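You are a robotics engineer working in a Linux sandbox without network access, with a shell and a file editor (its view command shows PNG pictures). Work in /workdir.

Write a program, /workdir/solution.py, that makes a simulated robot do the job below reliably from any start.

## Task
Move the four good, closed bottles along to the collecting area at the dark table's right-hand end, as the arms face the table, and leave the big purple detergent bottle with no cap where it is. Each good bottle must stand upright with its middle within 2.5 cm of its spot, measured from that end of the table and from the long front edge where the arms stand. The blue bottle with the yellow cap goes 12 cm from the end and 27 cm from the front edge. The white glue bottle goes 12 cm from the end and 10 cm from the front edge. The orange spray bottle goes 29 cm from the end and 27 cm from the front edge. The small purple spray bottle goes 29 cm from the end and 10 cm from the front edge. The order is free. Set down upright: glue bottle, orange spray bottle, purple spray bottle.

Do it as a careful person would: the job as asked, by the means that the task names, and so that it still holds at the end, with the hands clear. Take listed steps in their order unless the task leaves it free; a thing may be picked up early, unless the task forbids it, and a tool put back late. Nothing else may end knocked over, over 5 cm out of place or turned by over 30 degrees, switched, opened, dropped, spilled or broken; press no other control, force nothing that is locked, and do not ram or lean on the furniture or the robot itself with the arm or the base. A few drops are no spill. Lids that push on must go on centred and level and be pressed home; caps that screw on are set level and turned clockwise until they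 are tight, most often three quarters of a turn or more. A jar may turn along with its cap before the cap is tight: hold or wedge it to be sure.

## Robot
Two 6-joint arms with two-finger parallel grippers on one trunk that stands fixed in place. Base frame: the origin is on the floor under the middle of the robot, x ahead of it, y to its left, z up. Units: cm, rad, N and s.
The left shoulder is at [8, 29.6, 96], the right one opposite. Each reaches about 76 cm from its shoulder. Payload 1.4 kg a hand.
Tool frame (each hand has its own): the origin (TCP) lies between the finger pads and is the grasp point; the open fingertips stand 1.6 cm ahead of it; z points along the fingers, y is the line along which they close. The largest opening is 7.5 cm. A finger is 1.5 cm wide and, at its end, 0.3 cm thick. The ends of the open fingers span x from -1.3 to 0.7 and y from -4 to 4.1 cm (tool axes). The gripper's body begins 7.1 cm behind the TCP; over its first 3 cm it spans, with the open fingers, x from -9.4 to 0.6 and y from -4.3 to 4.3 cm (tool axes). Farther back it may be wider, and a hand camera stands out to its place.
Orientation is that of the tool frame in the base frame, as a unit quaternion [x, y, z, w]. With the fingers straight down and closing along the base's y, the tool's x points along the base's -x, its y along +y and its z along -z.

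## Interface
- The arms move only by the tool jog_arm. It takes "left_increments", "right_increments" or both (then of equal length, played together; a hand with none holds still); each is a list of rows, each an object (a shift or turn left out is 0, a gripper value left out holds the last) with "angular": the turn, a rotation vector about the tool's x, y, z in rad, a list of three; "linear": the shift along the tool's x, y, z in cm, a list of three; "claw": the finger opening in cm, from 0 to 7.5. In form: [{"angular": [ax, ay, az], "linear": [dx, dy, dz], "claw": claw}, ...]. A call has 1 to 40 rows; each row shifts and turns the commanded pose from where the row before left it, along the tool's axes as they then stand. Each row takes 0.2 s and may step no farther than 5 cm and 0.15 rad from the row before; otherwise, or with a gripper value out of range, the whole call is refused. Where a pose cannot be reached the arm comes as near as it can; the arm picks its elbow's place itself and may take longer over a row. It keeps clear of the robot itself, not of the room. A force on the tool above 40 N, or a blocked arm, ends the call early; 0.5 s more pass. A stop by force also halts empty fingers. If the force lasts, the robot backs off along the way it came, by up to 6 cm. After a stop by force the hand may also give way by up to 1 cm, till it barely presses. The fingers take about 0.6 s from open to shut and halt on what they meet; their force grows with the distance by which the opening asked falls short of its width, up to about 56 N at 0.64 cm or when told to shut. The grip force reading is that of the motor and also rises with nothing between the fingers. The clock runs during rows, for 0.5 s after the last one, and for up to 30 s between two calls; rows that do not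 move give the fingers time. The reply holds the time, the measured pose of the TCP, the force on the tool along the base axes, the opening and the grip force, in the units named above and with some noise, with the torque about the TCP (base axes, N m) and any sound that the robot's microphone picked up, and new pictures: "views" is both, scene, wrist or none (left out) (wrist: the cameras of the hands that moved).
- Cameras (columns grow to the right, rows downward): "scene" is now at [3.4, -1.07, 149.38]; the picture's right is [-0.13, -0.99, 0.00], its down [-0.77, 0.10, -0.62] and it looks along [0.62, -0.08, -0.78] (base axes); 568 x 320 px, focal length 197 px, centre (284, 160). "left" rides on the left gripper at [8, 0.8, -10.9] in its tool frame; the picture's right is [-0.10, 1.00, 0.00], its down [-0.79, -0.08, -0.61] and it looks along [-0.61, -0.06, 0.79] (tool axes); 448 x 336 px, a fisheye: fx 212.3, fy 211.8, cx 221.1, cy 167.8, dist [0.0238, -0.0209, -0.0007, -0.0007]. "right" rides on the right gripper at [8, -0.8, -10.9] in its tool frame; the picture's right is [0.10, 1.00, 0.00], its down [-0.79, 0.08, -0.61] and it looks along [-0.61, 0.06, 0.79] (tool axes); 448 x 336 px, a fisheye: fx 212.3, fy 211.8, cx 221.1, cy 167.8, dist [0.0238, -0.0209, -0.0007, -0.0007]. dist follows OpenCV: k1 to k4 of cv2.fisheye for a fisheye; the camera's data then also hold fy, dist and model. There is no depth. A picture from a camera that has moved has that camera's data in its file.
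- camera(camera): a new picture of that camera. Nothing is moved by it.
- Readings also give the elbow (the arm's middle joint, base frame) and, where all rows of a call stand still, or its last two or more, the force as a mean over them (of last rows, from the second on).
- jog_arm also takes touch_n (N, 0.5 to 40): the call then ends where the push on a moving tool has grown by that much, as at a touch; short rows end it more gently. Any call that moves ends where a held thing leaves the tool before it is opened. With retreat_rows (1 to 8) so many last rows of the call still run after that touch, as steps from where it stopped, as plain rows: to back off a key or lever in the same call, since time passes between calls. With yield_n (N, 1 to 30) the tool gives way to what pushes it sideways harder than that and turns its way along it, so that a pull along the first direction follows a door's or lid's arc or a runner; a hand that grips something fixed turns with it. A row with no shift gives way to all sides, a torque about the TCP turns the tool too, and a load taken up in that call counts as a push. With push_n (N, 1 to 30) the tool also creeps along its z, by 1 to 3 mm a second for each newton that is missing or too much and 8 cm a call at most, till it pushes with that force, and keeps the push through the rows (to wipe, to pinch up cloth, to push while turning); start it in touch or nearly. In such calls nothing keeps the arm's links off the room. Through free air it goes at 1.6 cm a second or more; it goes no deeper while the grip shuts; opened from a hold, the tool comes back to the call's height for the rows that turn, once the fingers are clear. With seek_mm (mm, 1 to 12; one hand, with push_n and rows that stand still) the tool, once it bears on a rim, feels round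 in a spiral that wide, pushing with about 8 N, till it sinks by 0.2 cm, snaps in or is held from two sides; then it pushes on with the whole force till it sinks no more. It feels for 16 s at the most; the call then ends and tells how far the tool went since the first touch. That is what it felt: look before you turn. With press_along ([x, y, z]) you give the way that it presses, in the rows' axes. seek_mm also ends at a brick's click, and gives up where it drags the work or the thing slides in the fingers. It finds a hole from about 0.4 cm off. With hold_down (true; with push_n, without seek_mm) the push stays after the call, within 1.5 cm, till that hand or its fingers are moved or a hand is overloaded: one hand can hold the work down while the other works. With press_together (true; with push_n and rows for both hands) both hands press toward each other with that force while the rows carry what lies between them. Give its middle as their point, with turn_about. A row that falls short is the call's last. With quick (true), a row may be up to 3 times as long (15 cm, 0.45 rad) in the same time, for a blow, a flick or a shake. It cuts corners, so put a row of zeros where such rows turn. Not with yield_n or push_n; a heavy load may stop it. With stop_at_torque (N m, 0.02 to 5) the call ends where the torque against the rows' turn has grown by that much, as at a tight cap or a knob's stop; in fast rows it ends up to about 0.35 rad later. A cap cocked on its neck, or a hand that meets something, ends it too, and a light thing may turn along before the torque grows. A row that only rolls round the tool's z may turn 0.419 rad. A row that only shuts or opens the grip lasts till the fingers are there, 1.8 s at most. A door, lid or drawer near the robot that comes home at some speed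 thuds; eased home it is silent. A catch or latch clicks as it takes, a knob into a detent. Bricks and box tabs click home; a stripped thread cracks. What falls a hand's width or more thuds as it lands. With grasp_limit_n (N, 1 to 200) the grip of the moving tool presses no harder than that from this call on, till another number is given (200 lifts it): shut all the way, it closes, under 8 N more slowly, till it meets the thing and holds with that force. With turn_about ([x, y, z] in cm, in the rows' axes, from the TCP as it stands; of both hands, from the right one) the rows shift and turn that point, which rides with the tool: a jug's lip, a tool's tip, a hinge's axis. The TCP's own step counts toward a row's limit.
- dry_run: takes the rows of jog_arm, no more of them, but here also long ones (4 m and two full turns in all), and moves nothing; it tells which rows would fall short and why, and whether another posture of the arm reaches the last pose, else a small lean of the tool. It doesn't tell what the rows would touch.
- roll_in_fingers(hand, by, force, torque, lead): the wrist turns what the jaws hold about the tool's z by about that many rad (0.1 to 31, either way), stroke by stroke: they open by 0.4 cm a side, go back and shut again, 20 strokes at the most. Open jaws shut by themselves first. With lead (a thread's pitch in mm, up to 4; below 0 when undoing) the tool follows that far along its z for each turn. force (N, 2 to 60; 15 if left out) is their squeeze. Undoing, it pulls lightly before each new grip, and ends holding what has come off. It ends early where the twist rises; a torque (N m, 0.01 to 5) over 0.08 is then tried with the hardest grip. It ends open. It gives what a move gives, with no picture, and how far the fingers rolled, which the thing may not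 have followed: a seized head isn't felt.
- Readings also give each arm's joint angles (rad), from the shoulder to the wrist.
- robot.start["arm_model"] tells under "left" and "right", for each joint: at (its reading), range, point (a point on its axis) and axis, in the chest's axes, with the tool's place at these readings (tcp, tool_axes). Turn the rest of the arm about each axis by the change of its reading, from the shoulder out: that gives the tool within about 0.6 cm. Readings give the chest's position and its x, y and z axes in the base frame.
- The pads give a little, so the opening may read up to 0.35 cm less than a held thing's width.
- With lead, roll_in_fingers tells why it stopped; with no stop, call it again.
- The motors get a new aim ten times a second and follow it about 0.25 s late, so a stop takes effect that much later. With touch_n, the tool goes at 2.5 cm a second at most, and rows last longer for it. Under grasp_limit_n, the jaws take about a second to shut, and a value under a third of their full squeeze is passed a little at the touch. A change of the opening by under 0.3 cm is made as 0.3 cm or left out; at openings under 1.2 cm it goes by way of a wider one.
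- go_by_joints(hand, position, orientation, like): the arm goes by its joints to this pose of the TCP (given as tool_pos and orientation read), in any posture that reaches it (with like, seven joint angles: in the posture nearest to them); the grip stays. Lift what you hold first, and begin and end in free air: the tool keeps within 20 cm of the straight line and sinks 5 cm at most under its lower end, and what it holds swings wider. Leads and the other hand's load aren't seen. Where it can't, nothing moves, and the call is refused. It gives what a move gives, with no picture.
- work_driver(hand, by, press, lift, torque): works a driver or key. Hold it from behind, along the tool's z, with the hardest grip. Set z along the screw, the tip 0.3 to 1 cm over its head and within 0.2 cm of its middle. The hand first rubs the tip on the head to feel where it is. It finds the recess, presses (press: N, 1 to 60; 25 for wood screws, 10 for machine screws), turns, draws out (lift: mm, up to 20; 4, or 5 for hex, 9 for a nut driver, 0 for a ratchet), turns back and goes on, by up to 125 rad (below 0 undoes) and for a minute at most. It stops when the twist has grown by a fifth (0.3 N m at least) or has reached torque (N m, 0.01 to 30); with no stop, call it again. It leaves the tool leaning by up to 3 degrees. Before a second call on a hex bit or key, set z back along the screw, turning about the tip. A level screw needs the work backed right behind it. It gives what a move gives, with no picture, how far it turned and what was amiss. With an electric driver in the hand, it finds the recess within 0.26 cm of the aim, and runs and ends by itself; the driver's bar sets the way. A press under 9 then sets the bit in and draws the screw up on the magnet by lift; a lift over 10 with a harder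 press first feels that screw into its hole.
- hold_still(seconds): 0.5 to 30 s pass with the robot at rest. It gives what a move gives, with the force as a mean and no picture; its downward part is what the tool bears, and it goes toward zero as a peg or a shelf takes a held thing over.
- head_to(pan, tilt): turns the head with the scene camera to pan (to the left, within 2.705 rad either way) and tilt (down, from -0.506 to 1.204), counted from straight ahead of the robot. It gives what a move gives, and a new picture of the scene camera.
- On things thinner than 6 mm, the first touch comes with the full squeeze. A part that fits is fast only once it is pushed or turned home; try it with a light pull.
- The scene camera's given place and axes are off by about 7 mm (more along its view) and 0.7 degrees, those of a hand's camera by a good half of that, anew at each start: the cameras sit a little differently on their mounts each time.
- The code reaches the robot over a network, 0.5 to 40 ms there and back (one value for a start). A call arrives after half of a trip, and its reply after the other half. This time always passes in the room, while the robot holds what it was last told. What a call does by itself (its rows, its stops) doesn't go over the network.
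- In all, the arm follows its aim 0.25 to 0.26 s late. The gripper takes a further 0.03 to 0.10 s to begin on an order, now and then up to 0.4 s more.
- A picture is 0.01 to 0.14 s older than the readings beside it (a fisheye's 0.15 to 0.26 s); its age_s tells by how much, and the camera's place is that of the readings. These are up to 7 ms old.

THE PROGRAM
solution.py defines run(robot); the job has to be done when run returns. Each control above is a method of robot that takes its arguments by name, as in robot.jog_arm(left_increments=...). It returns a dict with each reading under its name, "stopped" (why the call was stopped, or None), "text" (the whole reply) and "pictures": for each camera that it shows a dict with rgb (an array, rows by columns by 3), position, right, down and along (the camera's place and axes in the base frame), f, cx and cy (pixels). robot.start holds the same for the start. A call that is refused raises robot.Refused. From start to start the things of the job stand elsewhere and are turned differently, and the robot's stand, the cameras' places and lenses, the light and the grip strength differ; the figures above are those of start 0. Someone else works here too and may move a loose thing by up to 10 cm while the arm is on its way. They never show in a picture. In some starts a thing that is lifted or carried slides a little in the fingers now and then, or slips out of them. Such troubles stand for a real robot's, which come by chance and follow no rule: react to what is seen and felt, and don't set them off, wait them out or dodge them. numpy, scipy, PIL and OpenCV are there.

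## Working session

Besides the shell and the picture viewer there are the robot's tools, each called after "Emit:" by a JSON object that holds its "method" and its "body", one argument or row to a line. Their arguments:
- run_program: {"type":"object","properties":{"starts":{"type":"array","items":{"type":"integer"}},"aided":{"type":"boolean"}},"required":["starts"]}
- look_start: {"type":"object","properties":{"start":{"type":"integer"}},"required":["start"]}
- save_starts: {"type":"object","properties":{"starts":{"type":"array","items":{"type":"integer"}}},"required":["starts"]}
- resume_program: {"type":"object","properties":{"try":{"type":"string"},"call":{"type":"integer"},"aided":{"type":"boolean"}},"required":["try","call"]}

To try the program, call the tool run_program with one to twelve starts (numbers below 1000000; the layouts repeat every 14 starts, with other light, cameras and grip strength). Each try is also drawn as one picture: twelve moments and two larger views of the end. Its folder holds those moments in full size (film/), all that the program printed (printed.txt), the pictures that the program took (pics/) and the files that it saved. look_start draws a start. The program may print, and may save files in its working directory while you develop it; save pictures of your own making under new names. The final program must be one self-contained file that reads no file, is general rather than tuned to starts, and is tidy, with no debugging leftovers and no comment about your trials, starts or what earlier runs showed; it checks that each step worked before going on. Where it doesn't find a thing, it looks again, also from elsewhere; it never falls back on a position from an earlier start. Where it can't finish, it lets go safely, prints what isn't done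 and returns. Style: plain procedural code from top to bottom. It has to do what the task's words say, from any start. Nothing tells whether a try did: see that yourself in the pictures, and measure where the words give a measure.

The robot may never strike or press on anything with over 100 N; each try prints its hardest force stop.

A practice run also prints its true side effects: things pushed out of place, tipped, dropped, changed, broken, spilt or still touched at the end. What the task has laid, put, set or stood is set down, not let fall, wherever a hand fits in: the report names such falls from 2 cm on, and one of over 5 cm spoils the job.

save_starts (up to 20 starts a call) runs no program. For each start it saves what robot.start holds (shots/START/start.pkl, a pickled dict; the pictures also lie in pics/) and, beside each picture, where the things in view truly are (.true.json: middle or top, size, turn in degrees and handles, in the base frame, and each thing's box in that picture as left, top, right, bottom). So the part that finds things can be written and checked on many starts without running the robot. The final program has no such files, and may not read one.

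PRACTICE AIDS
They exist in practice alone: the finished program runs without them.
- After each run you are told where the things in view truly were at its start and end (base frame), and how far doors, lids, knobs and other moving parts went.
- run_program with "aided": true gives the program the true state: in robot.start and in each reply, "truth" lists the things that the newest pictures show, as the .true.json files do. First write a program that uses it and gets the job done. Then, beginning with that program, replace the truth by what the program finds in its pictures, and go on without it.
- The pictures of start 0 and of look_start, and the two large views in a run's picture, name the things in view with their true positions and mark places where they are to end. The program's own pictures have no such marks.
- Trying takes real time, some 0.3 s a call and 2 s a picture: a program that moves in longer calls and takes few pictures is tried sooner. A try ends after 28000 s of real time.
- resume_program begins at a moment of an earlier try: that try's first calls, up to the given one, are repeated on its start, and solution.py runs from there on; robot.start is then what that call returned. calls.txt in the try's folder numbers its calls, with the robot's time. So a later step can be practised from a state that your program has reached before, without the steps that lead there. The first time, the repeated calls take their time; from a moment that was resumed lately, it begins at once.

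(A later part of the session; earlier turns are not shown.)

```bash
cd /workdir/dev && cat job.py devlog.py
```

```text
# ---------------------------------------------------------------- the job

HEAD_VIEWS = ((0.1, 0.8), (0.45, 0.85), (-0.25, 0.95), (0.0, 0.6))
SURE, FAINT = 0.45, 0.35  # the match that ends the search for a thing, and the least that counts as found
# The stops on the way to a grip: distance, how far round the guess to search, the least match.
APPROACH = ((STAND_OFF, 4.5, 0.5), (6.0, 1.8, 0.35), (2.5, 1.3, 0.25), (0.0, 1.0, 0.25)) + 3 * ((0.0, 1.3, 0.25),)
MOST_TRIES = 12  # for each bottle
LAG = 1.1  # how far the soft arm stays behind at the end of a carry
CREEP = 0.065  # how far a bottle comes down beyond its aim, for each N of its weight
SAG = 0.04  # how much lower the hand truly is than it reads, for each cm of further reach


def look(rig, camera):
    return view_of(rig["robot"].camera(camera=camera)["pictures"][camera])


def survey(rig, world):
    """Brings the places in the world up to date, turning the head for what is unsure. Gives what stayed unseen."""
    best = dict.fromkeys(SHAPES if "table" in world else ["table", *SHAPES], FAINT)
    for pan, tilt in HEAD_VIEWS:
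        rig["now"] = rig["robot"].head_to(pan=pan, tilt=tilt)
        view = look(rig, "scene")
        for name in [name for name in best if best[name] < SURE]:
            place, match = find_table(view) if name == "table" else find_standing(view, name)
            trace(rig, "seen", name, place=place, match=match)  #DEV
            if match > best[name]:
                world[name], best[name] = place, match
        if min(best.values()) >= SURE:
            break
    if (pan, tilt) != HEAD_VIEWS[0]:
        rig["now"] = rig["robot"].head_to(pan=HEAD_VIEWS[0][0], tilt=HEAD_VIEWS[0][1])
    return [name for name in best if best[name] == FAINT]


def moved_by_others(rig, world):
    """The bottles that the head camera plainly sees somewhere else than they were, with their new places."""
    view, changes = look(rig, "scene"), {}
    for name in [name for name in SHAPES if name in world]:
        place, match = find_standing(view, name)
        before = fit_outline(view, name, *upright(world[name]), 0.1 * STANDING, (2, 1.5))[2]
        if match > max(SURE, before + 0.15) and 2.0 < np.linalg.norm(place[:2] - world[name][:2]) < 13:
            changes[name] = place
    return changes


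def grip_point(name, origin, axes):
    return origin + JOBS[name]["grip"][0] * axes[:, 2]


def hanging(name, grip):
    """How far a bottle's place of grip lies below the TCP. A grip is the bottle's origin and axes in the tool's frame."""
    return -grip_point(name, *grip) @ grip[1][:, 2]


def in_hand(rig, hand, name, grip, shifts, spread):
    """Finds a held bottle at one of these shifts from a grip. Gives the grip as it is, and the match."""
    view, (tcp, tool) = look(rig, hand), tool_place(rig["now"], hand)
    origin, axes = tcp + tool @ grip[0], tool @ grip[1]
    guesses = (origin, origin + best_shift(view, name, origin, axes, shifts @ tool.T))
    origin, axes, match = max((fit_outline(view, name, guess, axes, spread, (6, 4, 3, 3)) for guess in guesses), key=lambda fit: fit[2])
    trace(rig, "closed" if len(shifts) > 100 else "held", name, hand, origin=origin, axes=axes, match=match)  #DEV
    return ((origin - tcp) @ tool, tool.T @ axes), match


def closed_grip(rig, hand, name, origin, axes):
    """How the fingers hold a bottle that stood there before they shut, centred it and squared it."""
    tcp, tool = tool_place(rig["now"], hand)
    origin, axes = (origin - tcp) @ tool, tool.T @ axes
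    if JOBS[name]["flat"]:
        axes = axes @ Rotation.from_rotvec(wrap(np.arctan2(axes[1, 1], axes[1, 0]) - np.pi / 2, np.pi) * UP).as_matrix()
    origin[1] -= grip_point(name, origin, axes)[1]
    shifts = grid(np.linspace(-1.5, 1.5, 21), np.linspace(-0.6, 0.6, 9), np.linspace(-1.2, 1.2, 9))
    return in_hand(rig, hand, name, (origin, axes), shifts, np.array([1, 1, 1, 0.05, 0.05, 0.15]))


def held_grip(rig, hand, name, grip):
    """How the fingers hold a bottle now, which may have slid down in them."""
    shifts = np.outer(np.arange(-3, 0.5, 0.1), grip[1][:, 2])
    return in_hand(rig, hand, name, grip, shifts, np.array([0.1, 0.1, 0.3, 0.04, 0.04, 0.02]))


def full_width(rig, hand, name):
    return abs(rig["now"][hand + "_width"] - JOBS[name]["grip"][1]) < 0.3


def let_go(rig, hand):
    set_fingers(rig, hand, min(OPEN, rig["now"][hand + "_width"] + 0.8))
    set_fingers(rig, hand, OPEN)


def take(rig, plan, world):
    """Brings the fingers round a bottle, guided by the hand's camera, and shuts them. Gives the grip, or None."""
    hand, name, pick = plan["hand"], plan["name"], plan["pick"].copy()
    origin, axes = upright(world[name])
    for distance, within, least in APPROACH:
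        if not drive(rig, hand, backed_off(hand, pick, distance), 2):
            return None
        settle(rig, hand)
        origin, axes, match = find_ahead(look(rig, hand), name, origin, axes, within)
        trace(rig, f"d{distance:.0f}", name, hand, origin=origin, axes=axes, match=match)  #DEV
        seen = grip_point(name, origin, axes)
        if match < least or np.linalg.norm(seen - pick[:3]) > 1.6 * within + 0.8 or np.linalg.norm((seen - plan["pick"][:3])[:2]) > 5.5:
            return None
        pick[:3] = seen
        miss = (seen - rig["now"][hand + "_tool_pos"]) @ Rotation.from_rotvec(pick[3] * UP).as_matrix()
        if distance == 0 and np.all(np.abs(miss) < [0.7, 0.6, 0.6 * JOBS[name]["play"]]):
            set_fingers(rig, hand, 0.0)
            grip, match = closed_grip(rig, hand, name, origin, axes)
            if full_width(rig, hand, name) and abs(hanging(name, grip)) < 0.8 * JOBS[name]["play"]:
                return grip
            let_go(rig, hand)
    return None


def bear(rig, hand, name):
    """Adjusts the weight that the arm is told to bear, within reason, until the hand is at its height."""
    weight = JOBS[name]["weight"]
    for _ in range(5):
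        low = rig[hand]["pose"][2] - rig["now"][hand + "_tool_pos"][2]
        load = np.clip(rig[hand]["load"] + np.clip(low, -1, 1), 0.8 * weight - 1.2, 1.25 * weight + 1.2)
        if abs(low) < 0.4 or abs(load - rig[hand]["load"]) < 0.05:
            break
        if not drive(rig, hand, rig[hand]["pose"], 1, load=load):
            return False
    return True


def standing_height(hand, pose, start):
    """The height that the hand reads at this pose with the bottle on the table, from what it read at the start."""
    reach, start_reach = (np.linalg.norm(p[:2] - ARM_BASE[hand][:2]) for p in (pose, start))
    return start[2] + SAG * (reach - start_reach)


def set_down(rig, hand, height):
    """Lowers the bottle, lets the table take its weight and leaves the arm without strain at the height it has then."""
    pose = rig[hand]["pose"].copy()
    pose[2] = height - 0.5
    drive(rig, hand, pose, 0.5)
    drive(rig, hand, pose, 1, load=-1.0)
    pose[2] = rig["now"][hand + "_tool_pos"][2]
    drive(rig, hand, pose, 1, load=0.0)


def carry(rig, hand, name, grip, ways):
    """Lifts the bottle a little, takes it along the way points in short stages, and sets it down.

    It is set down early if it slides too far in the fingers or if the arm is stopped."""
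    start, first = hand_pose(rig["now"], hand), hanging(name, grip)
    along = np.r_[0, np.cumsum(np.linalg.norm(np.diff(ways, axis=0) * [1, 1, 0, 12, 12], axis=1) + 1e-6)]
    marks = np.linspace(0, along[-1], int(along[-1] / 10) + 2)
    slide = 0.0
    for last, mark in zip(np.r_[0, marks], marks):
        steps = np.r_[along[(along > last) & (along < mark)], mark]
        stage = np.stack([np.interp(steps, along, column) for column in ways.T], axis=1)
        stage[:, 2] = [standing_height(hand, pose, start) + LIFT + slide for pose in stage]
        going = drive(rig, hand, stage, 2) if mark else drive(rig, hand, stage, 1, load=JOBS[name]["weight"])
        going = going and bear(rig, hand, name) and full_width(rig, hand, name)
        if going:
            now, match = held_grip(rig, hand, name, grip)
            slide = max(0.0, hanging(name, now) - first)
            going = match > 0.25 and first + slide < 1.2 * JOBS[name]["play"]
        if not going:
            rig["now"] = rig["robot"].hold_still(seconds=1.0)
            break
    if rig["now"][hand + "_width"] < 0.3:
        trace(rig, "lost", name, hand)  #DEV
        rig[hand] = arm_state(rig["now"], hand)
    else:
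        set_down(rig, hand, standing_height(hand, rig[hand]["pose"], start) + slide)
        trace(rig, "down" if going else "early", name, hand)  #DEV


def deliver(rig, plan, world, grip):
    """Carries the held bottle as far as planned, counted from where the hand found it, allowing for the arm's softness."""
    hand, name, lift = plan["hand"], plan["name"], np.array([0, 0, LIFT, 0, 0])
    ways, cost = route(hand, plan["pick"] + lift, plan["put"] + lift, obstacles(world, name), plan["held"])
    travel = (plan["put"] - plan["pick"]) * [1, 1, 0, 0, 0]
    extra = travel * LAG / max(np.linalg.norm(travel), 4.0) - CREEP * JOBS[name]["weight"] * np.r_[level(plan["put"][3]), 0, 0]
    shift = rig[hand]["pose"] - plan["pick"]
    aim = extra + shift * 3.2 / max(np.linalg.norm(shift[:2]), 3.2)
    if cost < 1000:
        carry(rig, hand, name, grip, ways + shift + np.outer([0, 0, 0.5, 1], aim - shift))
        world.update(moved(world, name, rig[hand]["pose"] - aim, plan["held"]))


def withdraw(rig, hand, name, world):
    """Opens the fingers, backs away from the bottle and parks the hand."""
    if rig["now"][hand + "_width"] < OPEN - 0.3:
        let_go(rig, hand)
        trace(rig, "open", name, hand)  #DEV
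    distance = np.linalg.norm(rig[hand]["pose"][:3] - grip_point(name, *upright(world[name])))
    drive(rig, hand, backed_off(hand, rig[hand]["pose"], np.clip(STAND_OFF + 3 - distance, 0, STAND_OFF)), 2)
    drive(rig, hand, route(hand, rig[hand]["pose"], PARK[hand], obstacles(world))[0], 4, trim=np.zeros(6))


def move_bottle(rig, plan, world):
    """One try at a planned carry; it ends with the hand empty and parked. True if the bottle was taken."""
    hand, name, grip = plan["hand"], plan["name"], None
    trace(rig, "plan", name, plan=plan, world=dict(world))  #DEV
    arrived = drive(rig, hand, plan["come"], 4)
    changes = moved_by_others(rig, world)
    trace(rig, "changes", name, changes=changes, match=0)  #DEV
    if arrived and not changes:
        grip = take(rig, plan, world)
        changes = moved_by_others(rig, world)
        trace(rig, "changes", name, changes=changes, match=0)  #DEV
    world.update(changes)
    if grip:
        deliver(rig, plan, world, grip)
    withdraw(rig, hand, name, world)
    return grip is not None


def run(robot):
    robot = Logged(robot)  #DEV
    rig = {"robot": robot, "now": robot.start, **{hand: arm_state(robot.start, hand) for hand in ARM_BASE}}
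    for hand in ARM_BASE:
        _, y, z, _, pitch = rig[hand]["pose"]
        drive(rig, hand, [[23, y, z + 1, 0, pitch], [23, y, 104, 0, 70 * DEG], PARK[hand]])
    world, failed, tries = {}, [], dict.fromkeys(JOBS, 0)
    missing = survey(rig, world)
    while "table" in world:
        names = [name for name in JOBS if name in world and tries[name] < MOST_TRIES
                 and off_spot(world, name) > min(1.3 + 0.1 * tries[name], 1.9)]
        plan = plan_next(world, names, failed)
        if plan is None:
            break
        tries[plan["name"]] += 1
        failed = [] if move_bottle(rig, plan, world) else failed + [plan["pick"]]
        missing = survey(rig, world)
    for name in JOBS:
        if "table" in missing or name in missing:
            print(f"Not done: the {name} or the table's corner is not to be seen standing.")
        elif off_spot(world, name) > 2.5:
            print(f"Not done: the {name} stands {off_spot(world, name):.1f} cm from its spot.")
    finish(rig, world)  #DEV

import pickle,traceback
np.set_printoptions(precision=1,suppress=True,linewidth=200)
NM={'fabric softener':'blue bottle','glue bottle':'glue bottle','stain spray bottle':'orange sprayer','linen spray bottle':'purple sprayer','laundry detergent':'detergent'}
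LOG=[]; TR={}; LAST={}
def detail(*a):
    with open('details.txt','a') as f: print(*a,file=f)
def note(r):
    for t in r.get('truth',[]):
        if t['name'] in NM: TR[NM[t['name']]]={**t,'t':LAST.get('t',0)}
        if t['name']=='table right end': TR['corner']=np.array(t['top'][:2])-[19.5,19]
class Logged:
    def __init__(s,r): s.r=r; s.start=r.start; note(r.start)
    def __getattr__(s,k):
        def f(**a):
            r=getattr(s.r,k)(**a); LAST['n']=LAST.get('n',0)+1
            if 't' in r: LAST['t']=r['t']
            note(r)
            if k=='camera': LAST['pic']=r['pictures'][a['camera']]
            if k=='jog_arm' and (r['stopped'] or 'short' in r['text']): detail('  !! call',LAST['n'],r['stopped'],[l for l in r['text'].split('\n') if 'short' in l])
            return r
        return f
def tplace(n):
    t=TR[n]; yaw=wrap(t['yaw']*DEG+np.pi); m=JOBS.get(n,{}).get('middle',0)
    return np.array([t['centre'][0]-m*np.cos(yaw),t['centre'][1]-m*np.sin(yaw),yaw])
def trace(rig,tag,name,hand=None,**k):
    now={q:v for q,v in rig['now'].items() if q not in('pictures','text','truth')}
    pic=LAST.get('pic') if 'match' in k else None
    LOG.append(dict(tag=tag,name=name,hand=hand,now=now,pic=pic,T=dict(TR),arm=dict(rig[hand]) if hand else None,call=LAST.get('n'),**k))
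    s=f"{LAST.get('n')} {tag:6s} {name[:2]}"
    if tag=='plan':
        p=k['plan']; rig['name']=name; detail(f"PLAN {name} {p['hand']} {p['pick']/[1,1,1,DEG,DEG]} {p['put']/[1,1,1,DEG,DEG]} c{p['cost']:.0f}"); return
    if tag=='seen' and k['match']>.5: return
    if tag=='changes':
        if k['changes']: print(LAST['n'],'CHANGES',k['changes'],{n:TR[n]['centre'] for n in k['changes'] if n in TR})
        return
    if 'match' in k: s+=f" m{k['match']:.2f}"
    if hand:
        tcp,tool=tool_place(rig['now'],hand); s+=f" err{tcp-rig[hand]['pose'][:3]} z{tcp[2]:.1f} L{rig[hand]['load']:.1f} w{now[hand+'_width']}"
        if 'origin' in k: s+=f" grip{(grip_point(name,k['origin'],k['axes'])-tcp)@tool}"
    for q in('slide','miss','place'):
        if q in k: s+=f" {q}{np.round(k[q],1)}"
    if name in TR and 'match' in k: t=TR[name]; s+=f" | {t['centre'][:2]} tilt{t['tilt']} foot{t['foot_top_z'][0]-80:.1f}"
    detail(s)
def finish(rig,world):
    pickle.dump(LOG,open('log.pkl','wb'))
    out=''
    for i,e in enumerate(LOG):
        if e['tag']=='plan': out+=f" | {e['name'][:2]}/{e['plan']['hand'][0]}"+(f" off{off_spot(e['world'],e['name']):.1f}" if off_spot(e['world'],e['name'])<5 else '')
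        if e['tag'] in('lost','early','closed'): out+=' '+{'closed':'c'}.get(e['tag'],e['tag'])
        if e['tag']=='down': out+=' ok'
        if e.get('changes'): out+=' MOVED'
    print('TRIES',out)
    if 'table' in world: print('seen',{n[:2]:np.round(middle_of(n,world[n])-spot_of(world,n),1).tolist() for n in JOBS if n in world})
    if 'corner' in TR: print('true',{n[:2]:np.round(TR[n]['centre'][:2]-TR['corner']-JOBS[n]['spot'][::-1],1).tolist() for n in JOBS},'tilt',[TR[n]['tilt'] for n in JOBS])
```

```bash
cd /workdir/dev && cp -r /workdir/dev /workdir/dev_v2 && ./build.sh final && awk 'length>120{print FILENAME":"FNR": "length}' kin.py shapes.py vision.py plan.py move.py job.py; python3 -m pyflakes ../solution.py 2>&1 | head; python3 -m black --version 2>&1 | head -1; cat simplan.py replay.py t9.py; ls ../runs | tail -30
```

```text
864 ../solution.py
kin.py:58: 128
kin.py:59: 121
kin.py:63: 124
shapes.py:21: 129
shapes.py:36: 128
shapes.py:41: 130
shapes.py:48: 131
shapes.py:55: 132
shapes.py:56: 133
shapes.py:57: 132
shapes.py:58: 133
vision.py:23: 126
vision.py:51: 122
vision.py:64: 140
vision.py:70: 127
vision.py:79: 144
vision.py:80: 132
vision.py:81: 127
vision.py:100: 138
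vision.py:108: 127
vision.py:112: 148
vision.py:138: 140
vision.py:152: 127
vision.py:164: 130
vision.py:180: 145
vision.py:191: 121
vision.py:210: 121
vision.py:215: 136
vision.py:218: 137
vision.py:219: 138
vision.py:221: 138
plan.py:36: 129
plan.py:41: 126
plan.py:77: 129
plan.py:78: 124
plan.py:83: 123
plan.py:125: 123
plan.py:143: 121
plan.py:147: 122
move.py:38: 138
move.py:42: 134
job.py:53: 122
job.py:62: 136
job.py:104: 136
job.py:176: 123
job.py:180: 127
python3.13: No module named pyflakes
python3.13: No module named black
exec(open('/workdir/dev/lib.py').read())
def layout(s):
    T={}
    for c in ['scene','left','right']: truth_of({'truth':json.load(open(f'/workdir/shots/{s}/pics/000_{c}.true.json'))['things']},T)
    return {**{n:true_place(n,T[n]) for n in SHAPES},'table':np.r_[T['corner'],0,TABLE_DEPTH]}
def noisy(s):
    w=layout(s%14)
    if s<14: return w,''
    rng=np.random.default_rng(s); d=rng.normal(size=2)*[1.3,1.3]+[.3,.2]; t=f"d{d.round(1)}"
    w={n:p+np.r_[d,np.zeros(len(p)-2)]+(0 if n=='table' else rng.normal(size=3)*[.4,.4,.05]) for n,p in w.items()}
    if s>=1000:
        for _ in range(200):
            n=list(SHAPES)[rng.integers(4)]; a=rng.uniform(0,6.28); m=rng.uniform(4,10)*level(np.array(a)); p=w[n]+m
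            if 5<p[0]-w['table'][0]<34 and obstacles(w,n)['bottles'].query(placed(SKIN[n],*p))[0].min()>2: w[n]=p; t+=f" {n[:2]}{m[:2].round(0)}"; break
    return w,t
if __name__=='__main__':
  for s in map(int,sys.argv[1:]):
    w,t=noisy(s); t0=time.time(); out=[]
    for it in range(10):
        names=[n for n in JOBS if off_spot(w,n)>1]
        if not names: break
        p=plan_next(w,names,[])
        if not p: out.append('STUCK '+','.join(n[:2] for n in names)); break
        out.append(f"{p['name'][:2]}/{p['hand'][0]} p{p['pick'][4]/DEG:.0f} h{p['pick'][3]/DEG:.0f}>{p['put'][3]/DEG:.0f}"+('' if p['last'] else f"@{(p['put'][:2]-w['table'][:2]).round(0)}")+f" c{p['cost']:.0f}")
        w=moved(w,p['name'],p['put'],p['held'])
    print(s,f'L{s%14}',t,' | '.join(out),f'{time.time()-t0:.0f}s',flush=True)
exec(open('/workdir/dev/lib.py').read())
np.set_printoptions(precision=1)
WITHIN={'d11':4.5,'d6':1.8,'d2':1.3,'d0':1.0}
def trace(*a,**k): pass
def replay(run,only=None,show=()):
    L=pickle.load(open(f'/workdir/runs/{run}/log.pkl','rb')); ims=[]; W={}; line=''; out=[]
    for e in L:
        tag,n=e['tag'],e['name']
        if tag=='seen' and e['match']>SURE: W[n]=e['place']
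        if tag=='plan': plan=e['plan']; line and print(line); line=''
        if 'origin' not in e or (only and n[:2] not in only): continue
        h=e['hand']; tcp,tool=tool_place(e['now'],h)
        rig={'now':e['now'],'robot':type('R',(),{'camera':lambda s,camera:{'pictures':{camera:e['pic']}}})()}
        if tag=='d11': o,a=upright(W[n]); line=f"{run[4:]} {n[:2]}/{h[0]} {e['call']}"
        if tag in WITHIN: o,a,m=find_ahead(view_of(e['pic']),n,o,a,WITHIN[tag])
        elif tag=='closed':
            (ro,ra),m=closed_grip(rig,h,n,o,a); grip=(ro,ra); o,a=tcp+tool@ro,tool@ra
        else:
            (ro,ra),m=held_grip(rig,h,n,grip); o,a=tcp+tool@ro,tool@ra
        g=grip_point(n,o,a)
        if tag in WITHIN:
            if tag=='d11': g0=g
            line+=f" {tag}:{m:.2f}"+('' if tag=='d11' else f"{(g-g0)@tool}".replace('  ',' ')); g0=g
        elif tag=='closed': line+=f"\n     closed w{e['now'][h+'_width']}:{m:.2f}{(g-tcp)@tool} was{(g0-tcp)@tool} |"
        else: line+=f" {m:.2f}/{(grip_point(n,*grip)-grip_point(n,ro,ra))@grip[1][:,2]:.1f}"
        out.append((tag,n,m))
        if e['call'] in show: ims.append(draw(view_of(e['pic']),[(n,o,a)],(100,0,350,250),1.3,f"{e['call']} {tag} m{m:.2f}"))
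    print(line)
    if ims: tile(ims,4)
    return out
if __name__=='__main__':
    for run in sys.argv[1].split(','): replay(run,sys.argv[2].split(',') if len(sys.argv)>2 else None,list(map(int,sys.argv[3:])))
exec(open('/workdir/dev/lib.py').read())
np.set_printoptions(precision=1)
R={}
for run in sorted(sum([glob.glob(f'runs/{a}*/log.pkl') for a in sys.argv[1:]],[])):
    L=pickle.load(open(run,'rb')); P=None
    for e in L:
        if e['tag']=='plan': P=e['plan']; W=e['world']; n=e['name']; t0=np.array(e['T'][n]['centre'][:2]); dn=None; held=None
        if e['tag']=='held': held=e
        if e['tag']=='closed': cl=e
        if e['tag']=='down': dn=e
        if e['tag']=='seen' and P and dn and e['name']==n:
            want=middle_of(n,moved(W,n,P['put'],P['held'])[n]); got=middle_of(n,e['place'])
            M=Rotation.from_rotvec(P['put'][3]*UP).as_matrix()[:2,:2]; h=P['hand']
            tr=(P['put']-P['pick'])[:2]
            hp=hand_pose(held['now'],h)-held['arm']['pose']; cp=hand_pose(cl['now'],h)-cl['arm']['pose']
            R.setdefault((n[:2],h[0],np.linalg.norm(tr)>6),[]).append((got-want)@M)
            print(n[:2],h[0],'long ' if np.linalg.norm(tr)>6 else 'short',run[9:16],f"p{P['put'][4]/DEG:2.0f}",'travel',tr@M,'err',(got-want)@M,'held r-w',hp[:2]@M,f"pitch r-w {cp[4]/DEG:.1f}>{hp[4]/DEG:.1f}",'tilt',held['T'][n]['tilt'],dn['T'][n]['tilt'],f"L{held['arm']['load']:.1f}")
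            P=None
for k in sorted(R): print('~',k,len(R[k]),np.mean(R[k],0),np.std(R[k],0))
009_start42
009_start44
009_start46
009_start48
009_start50
009_start55
010_start56
010_start58
010_start60
010_start62
010_start64
010_start65
010_start67
010_start69
011_start101
011_start104
011_start108
011_start111
011_start112
011_start114
011_start71
011_start73
011_start75
011_start77
011_start80
011_start82
012_start115
012_start117
012_start120
012_start122
```

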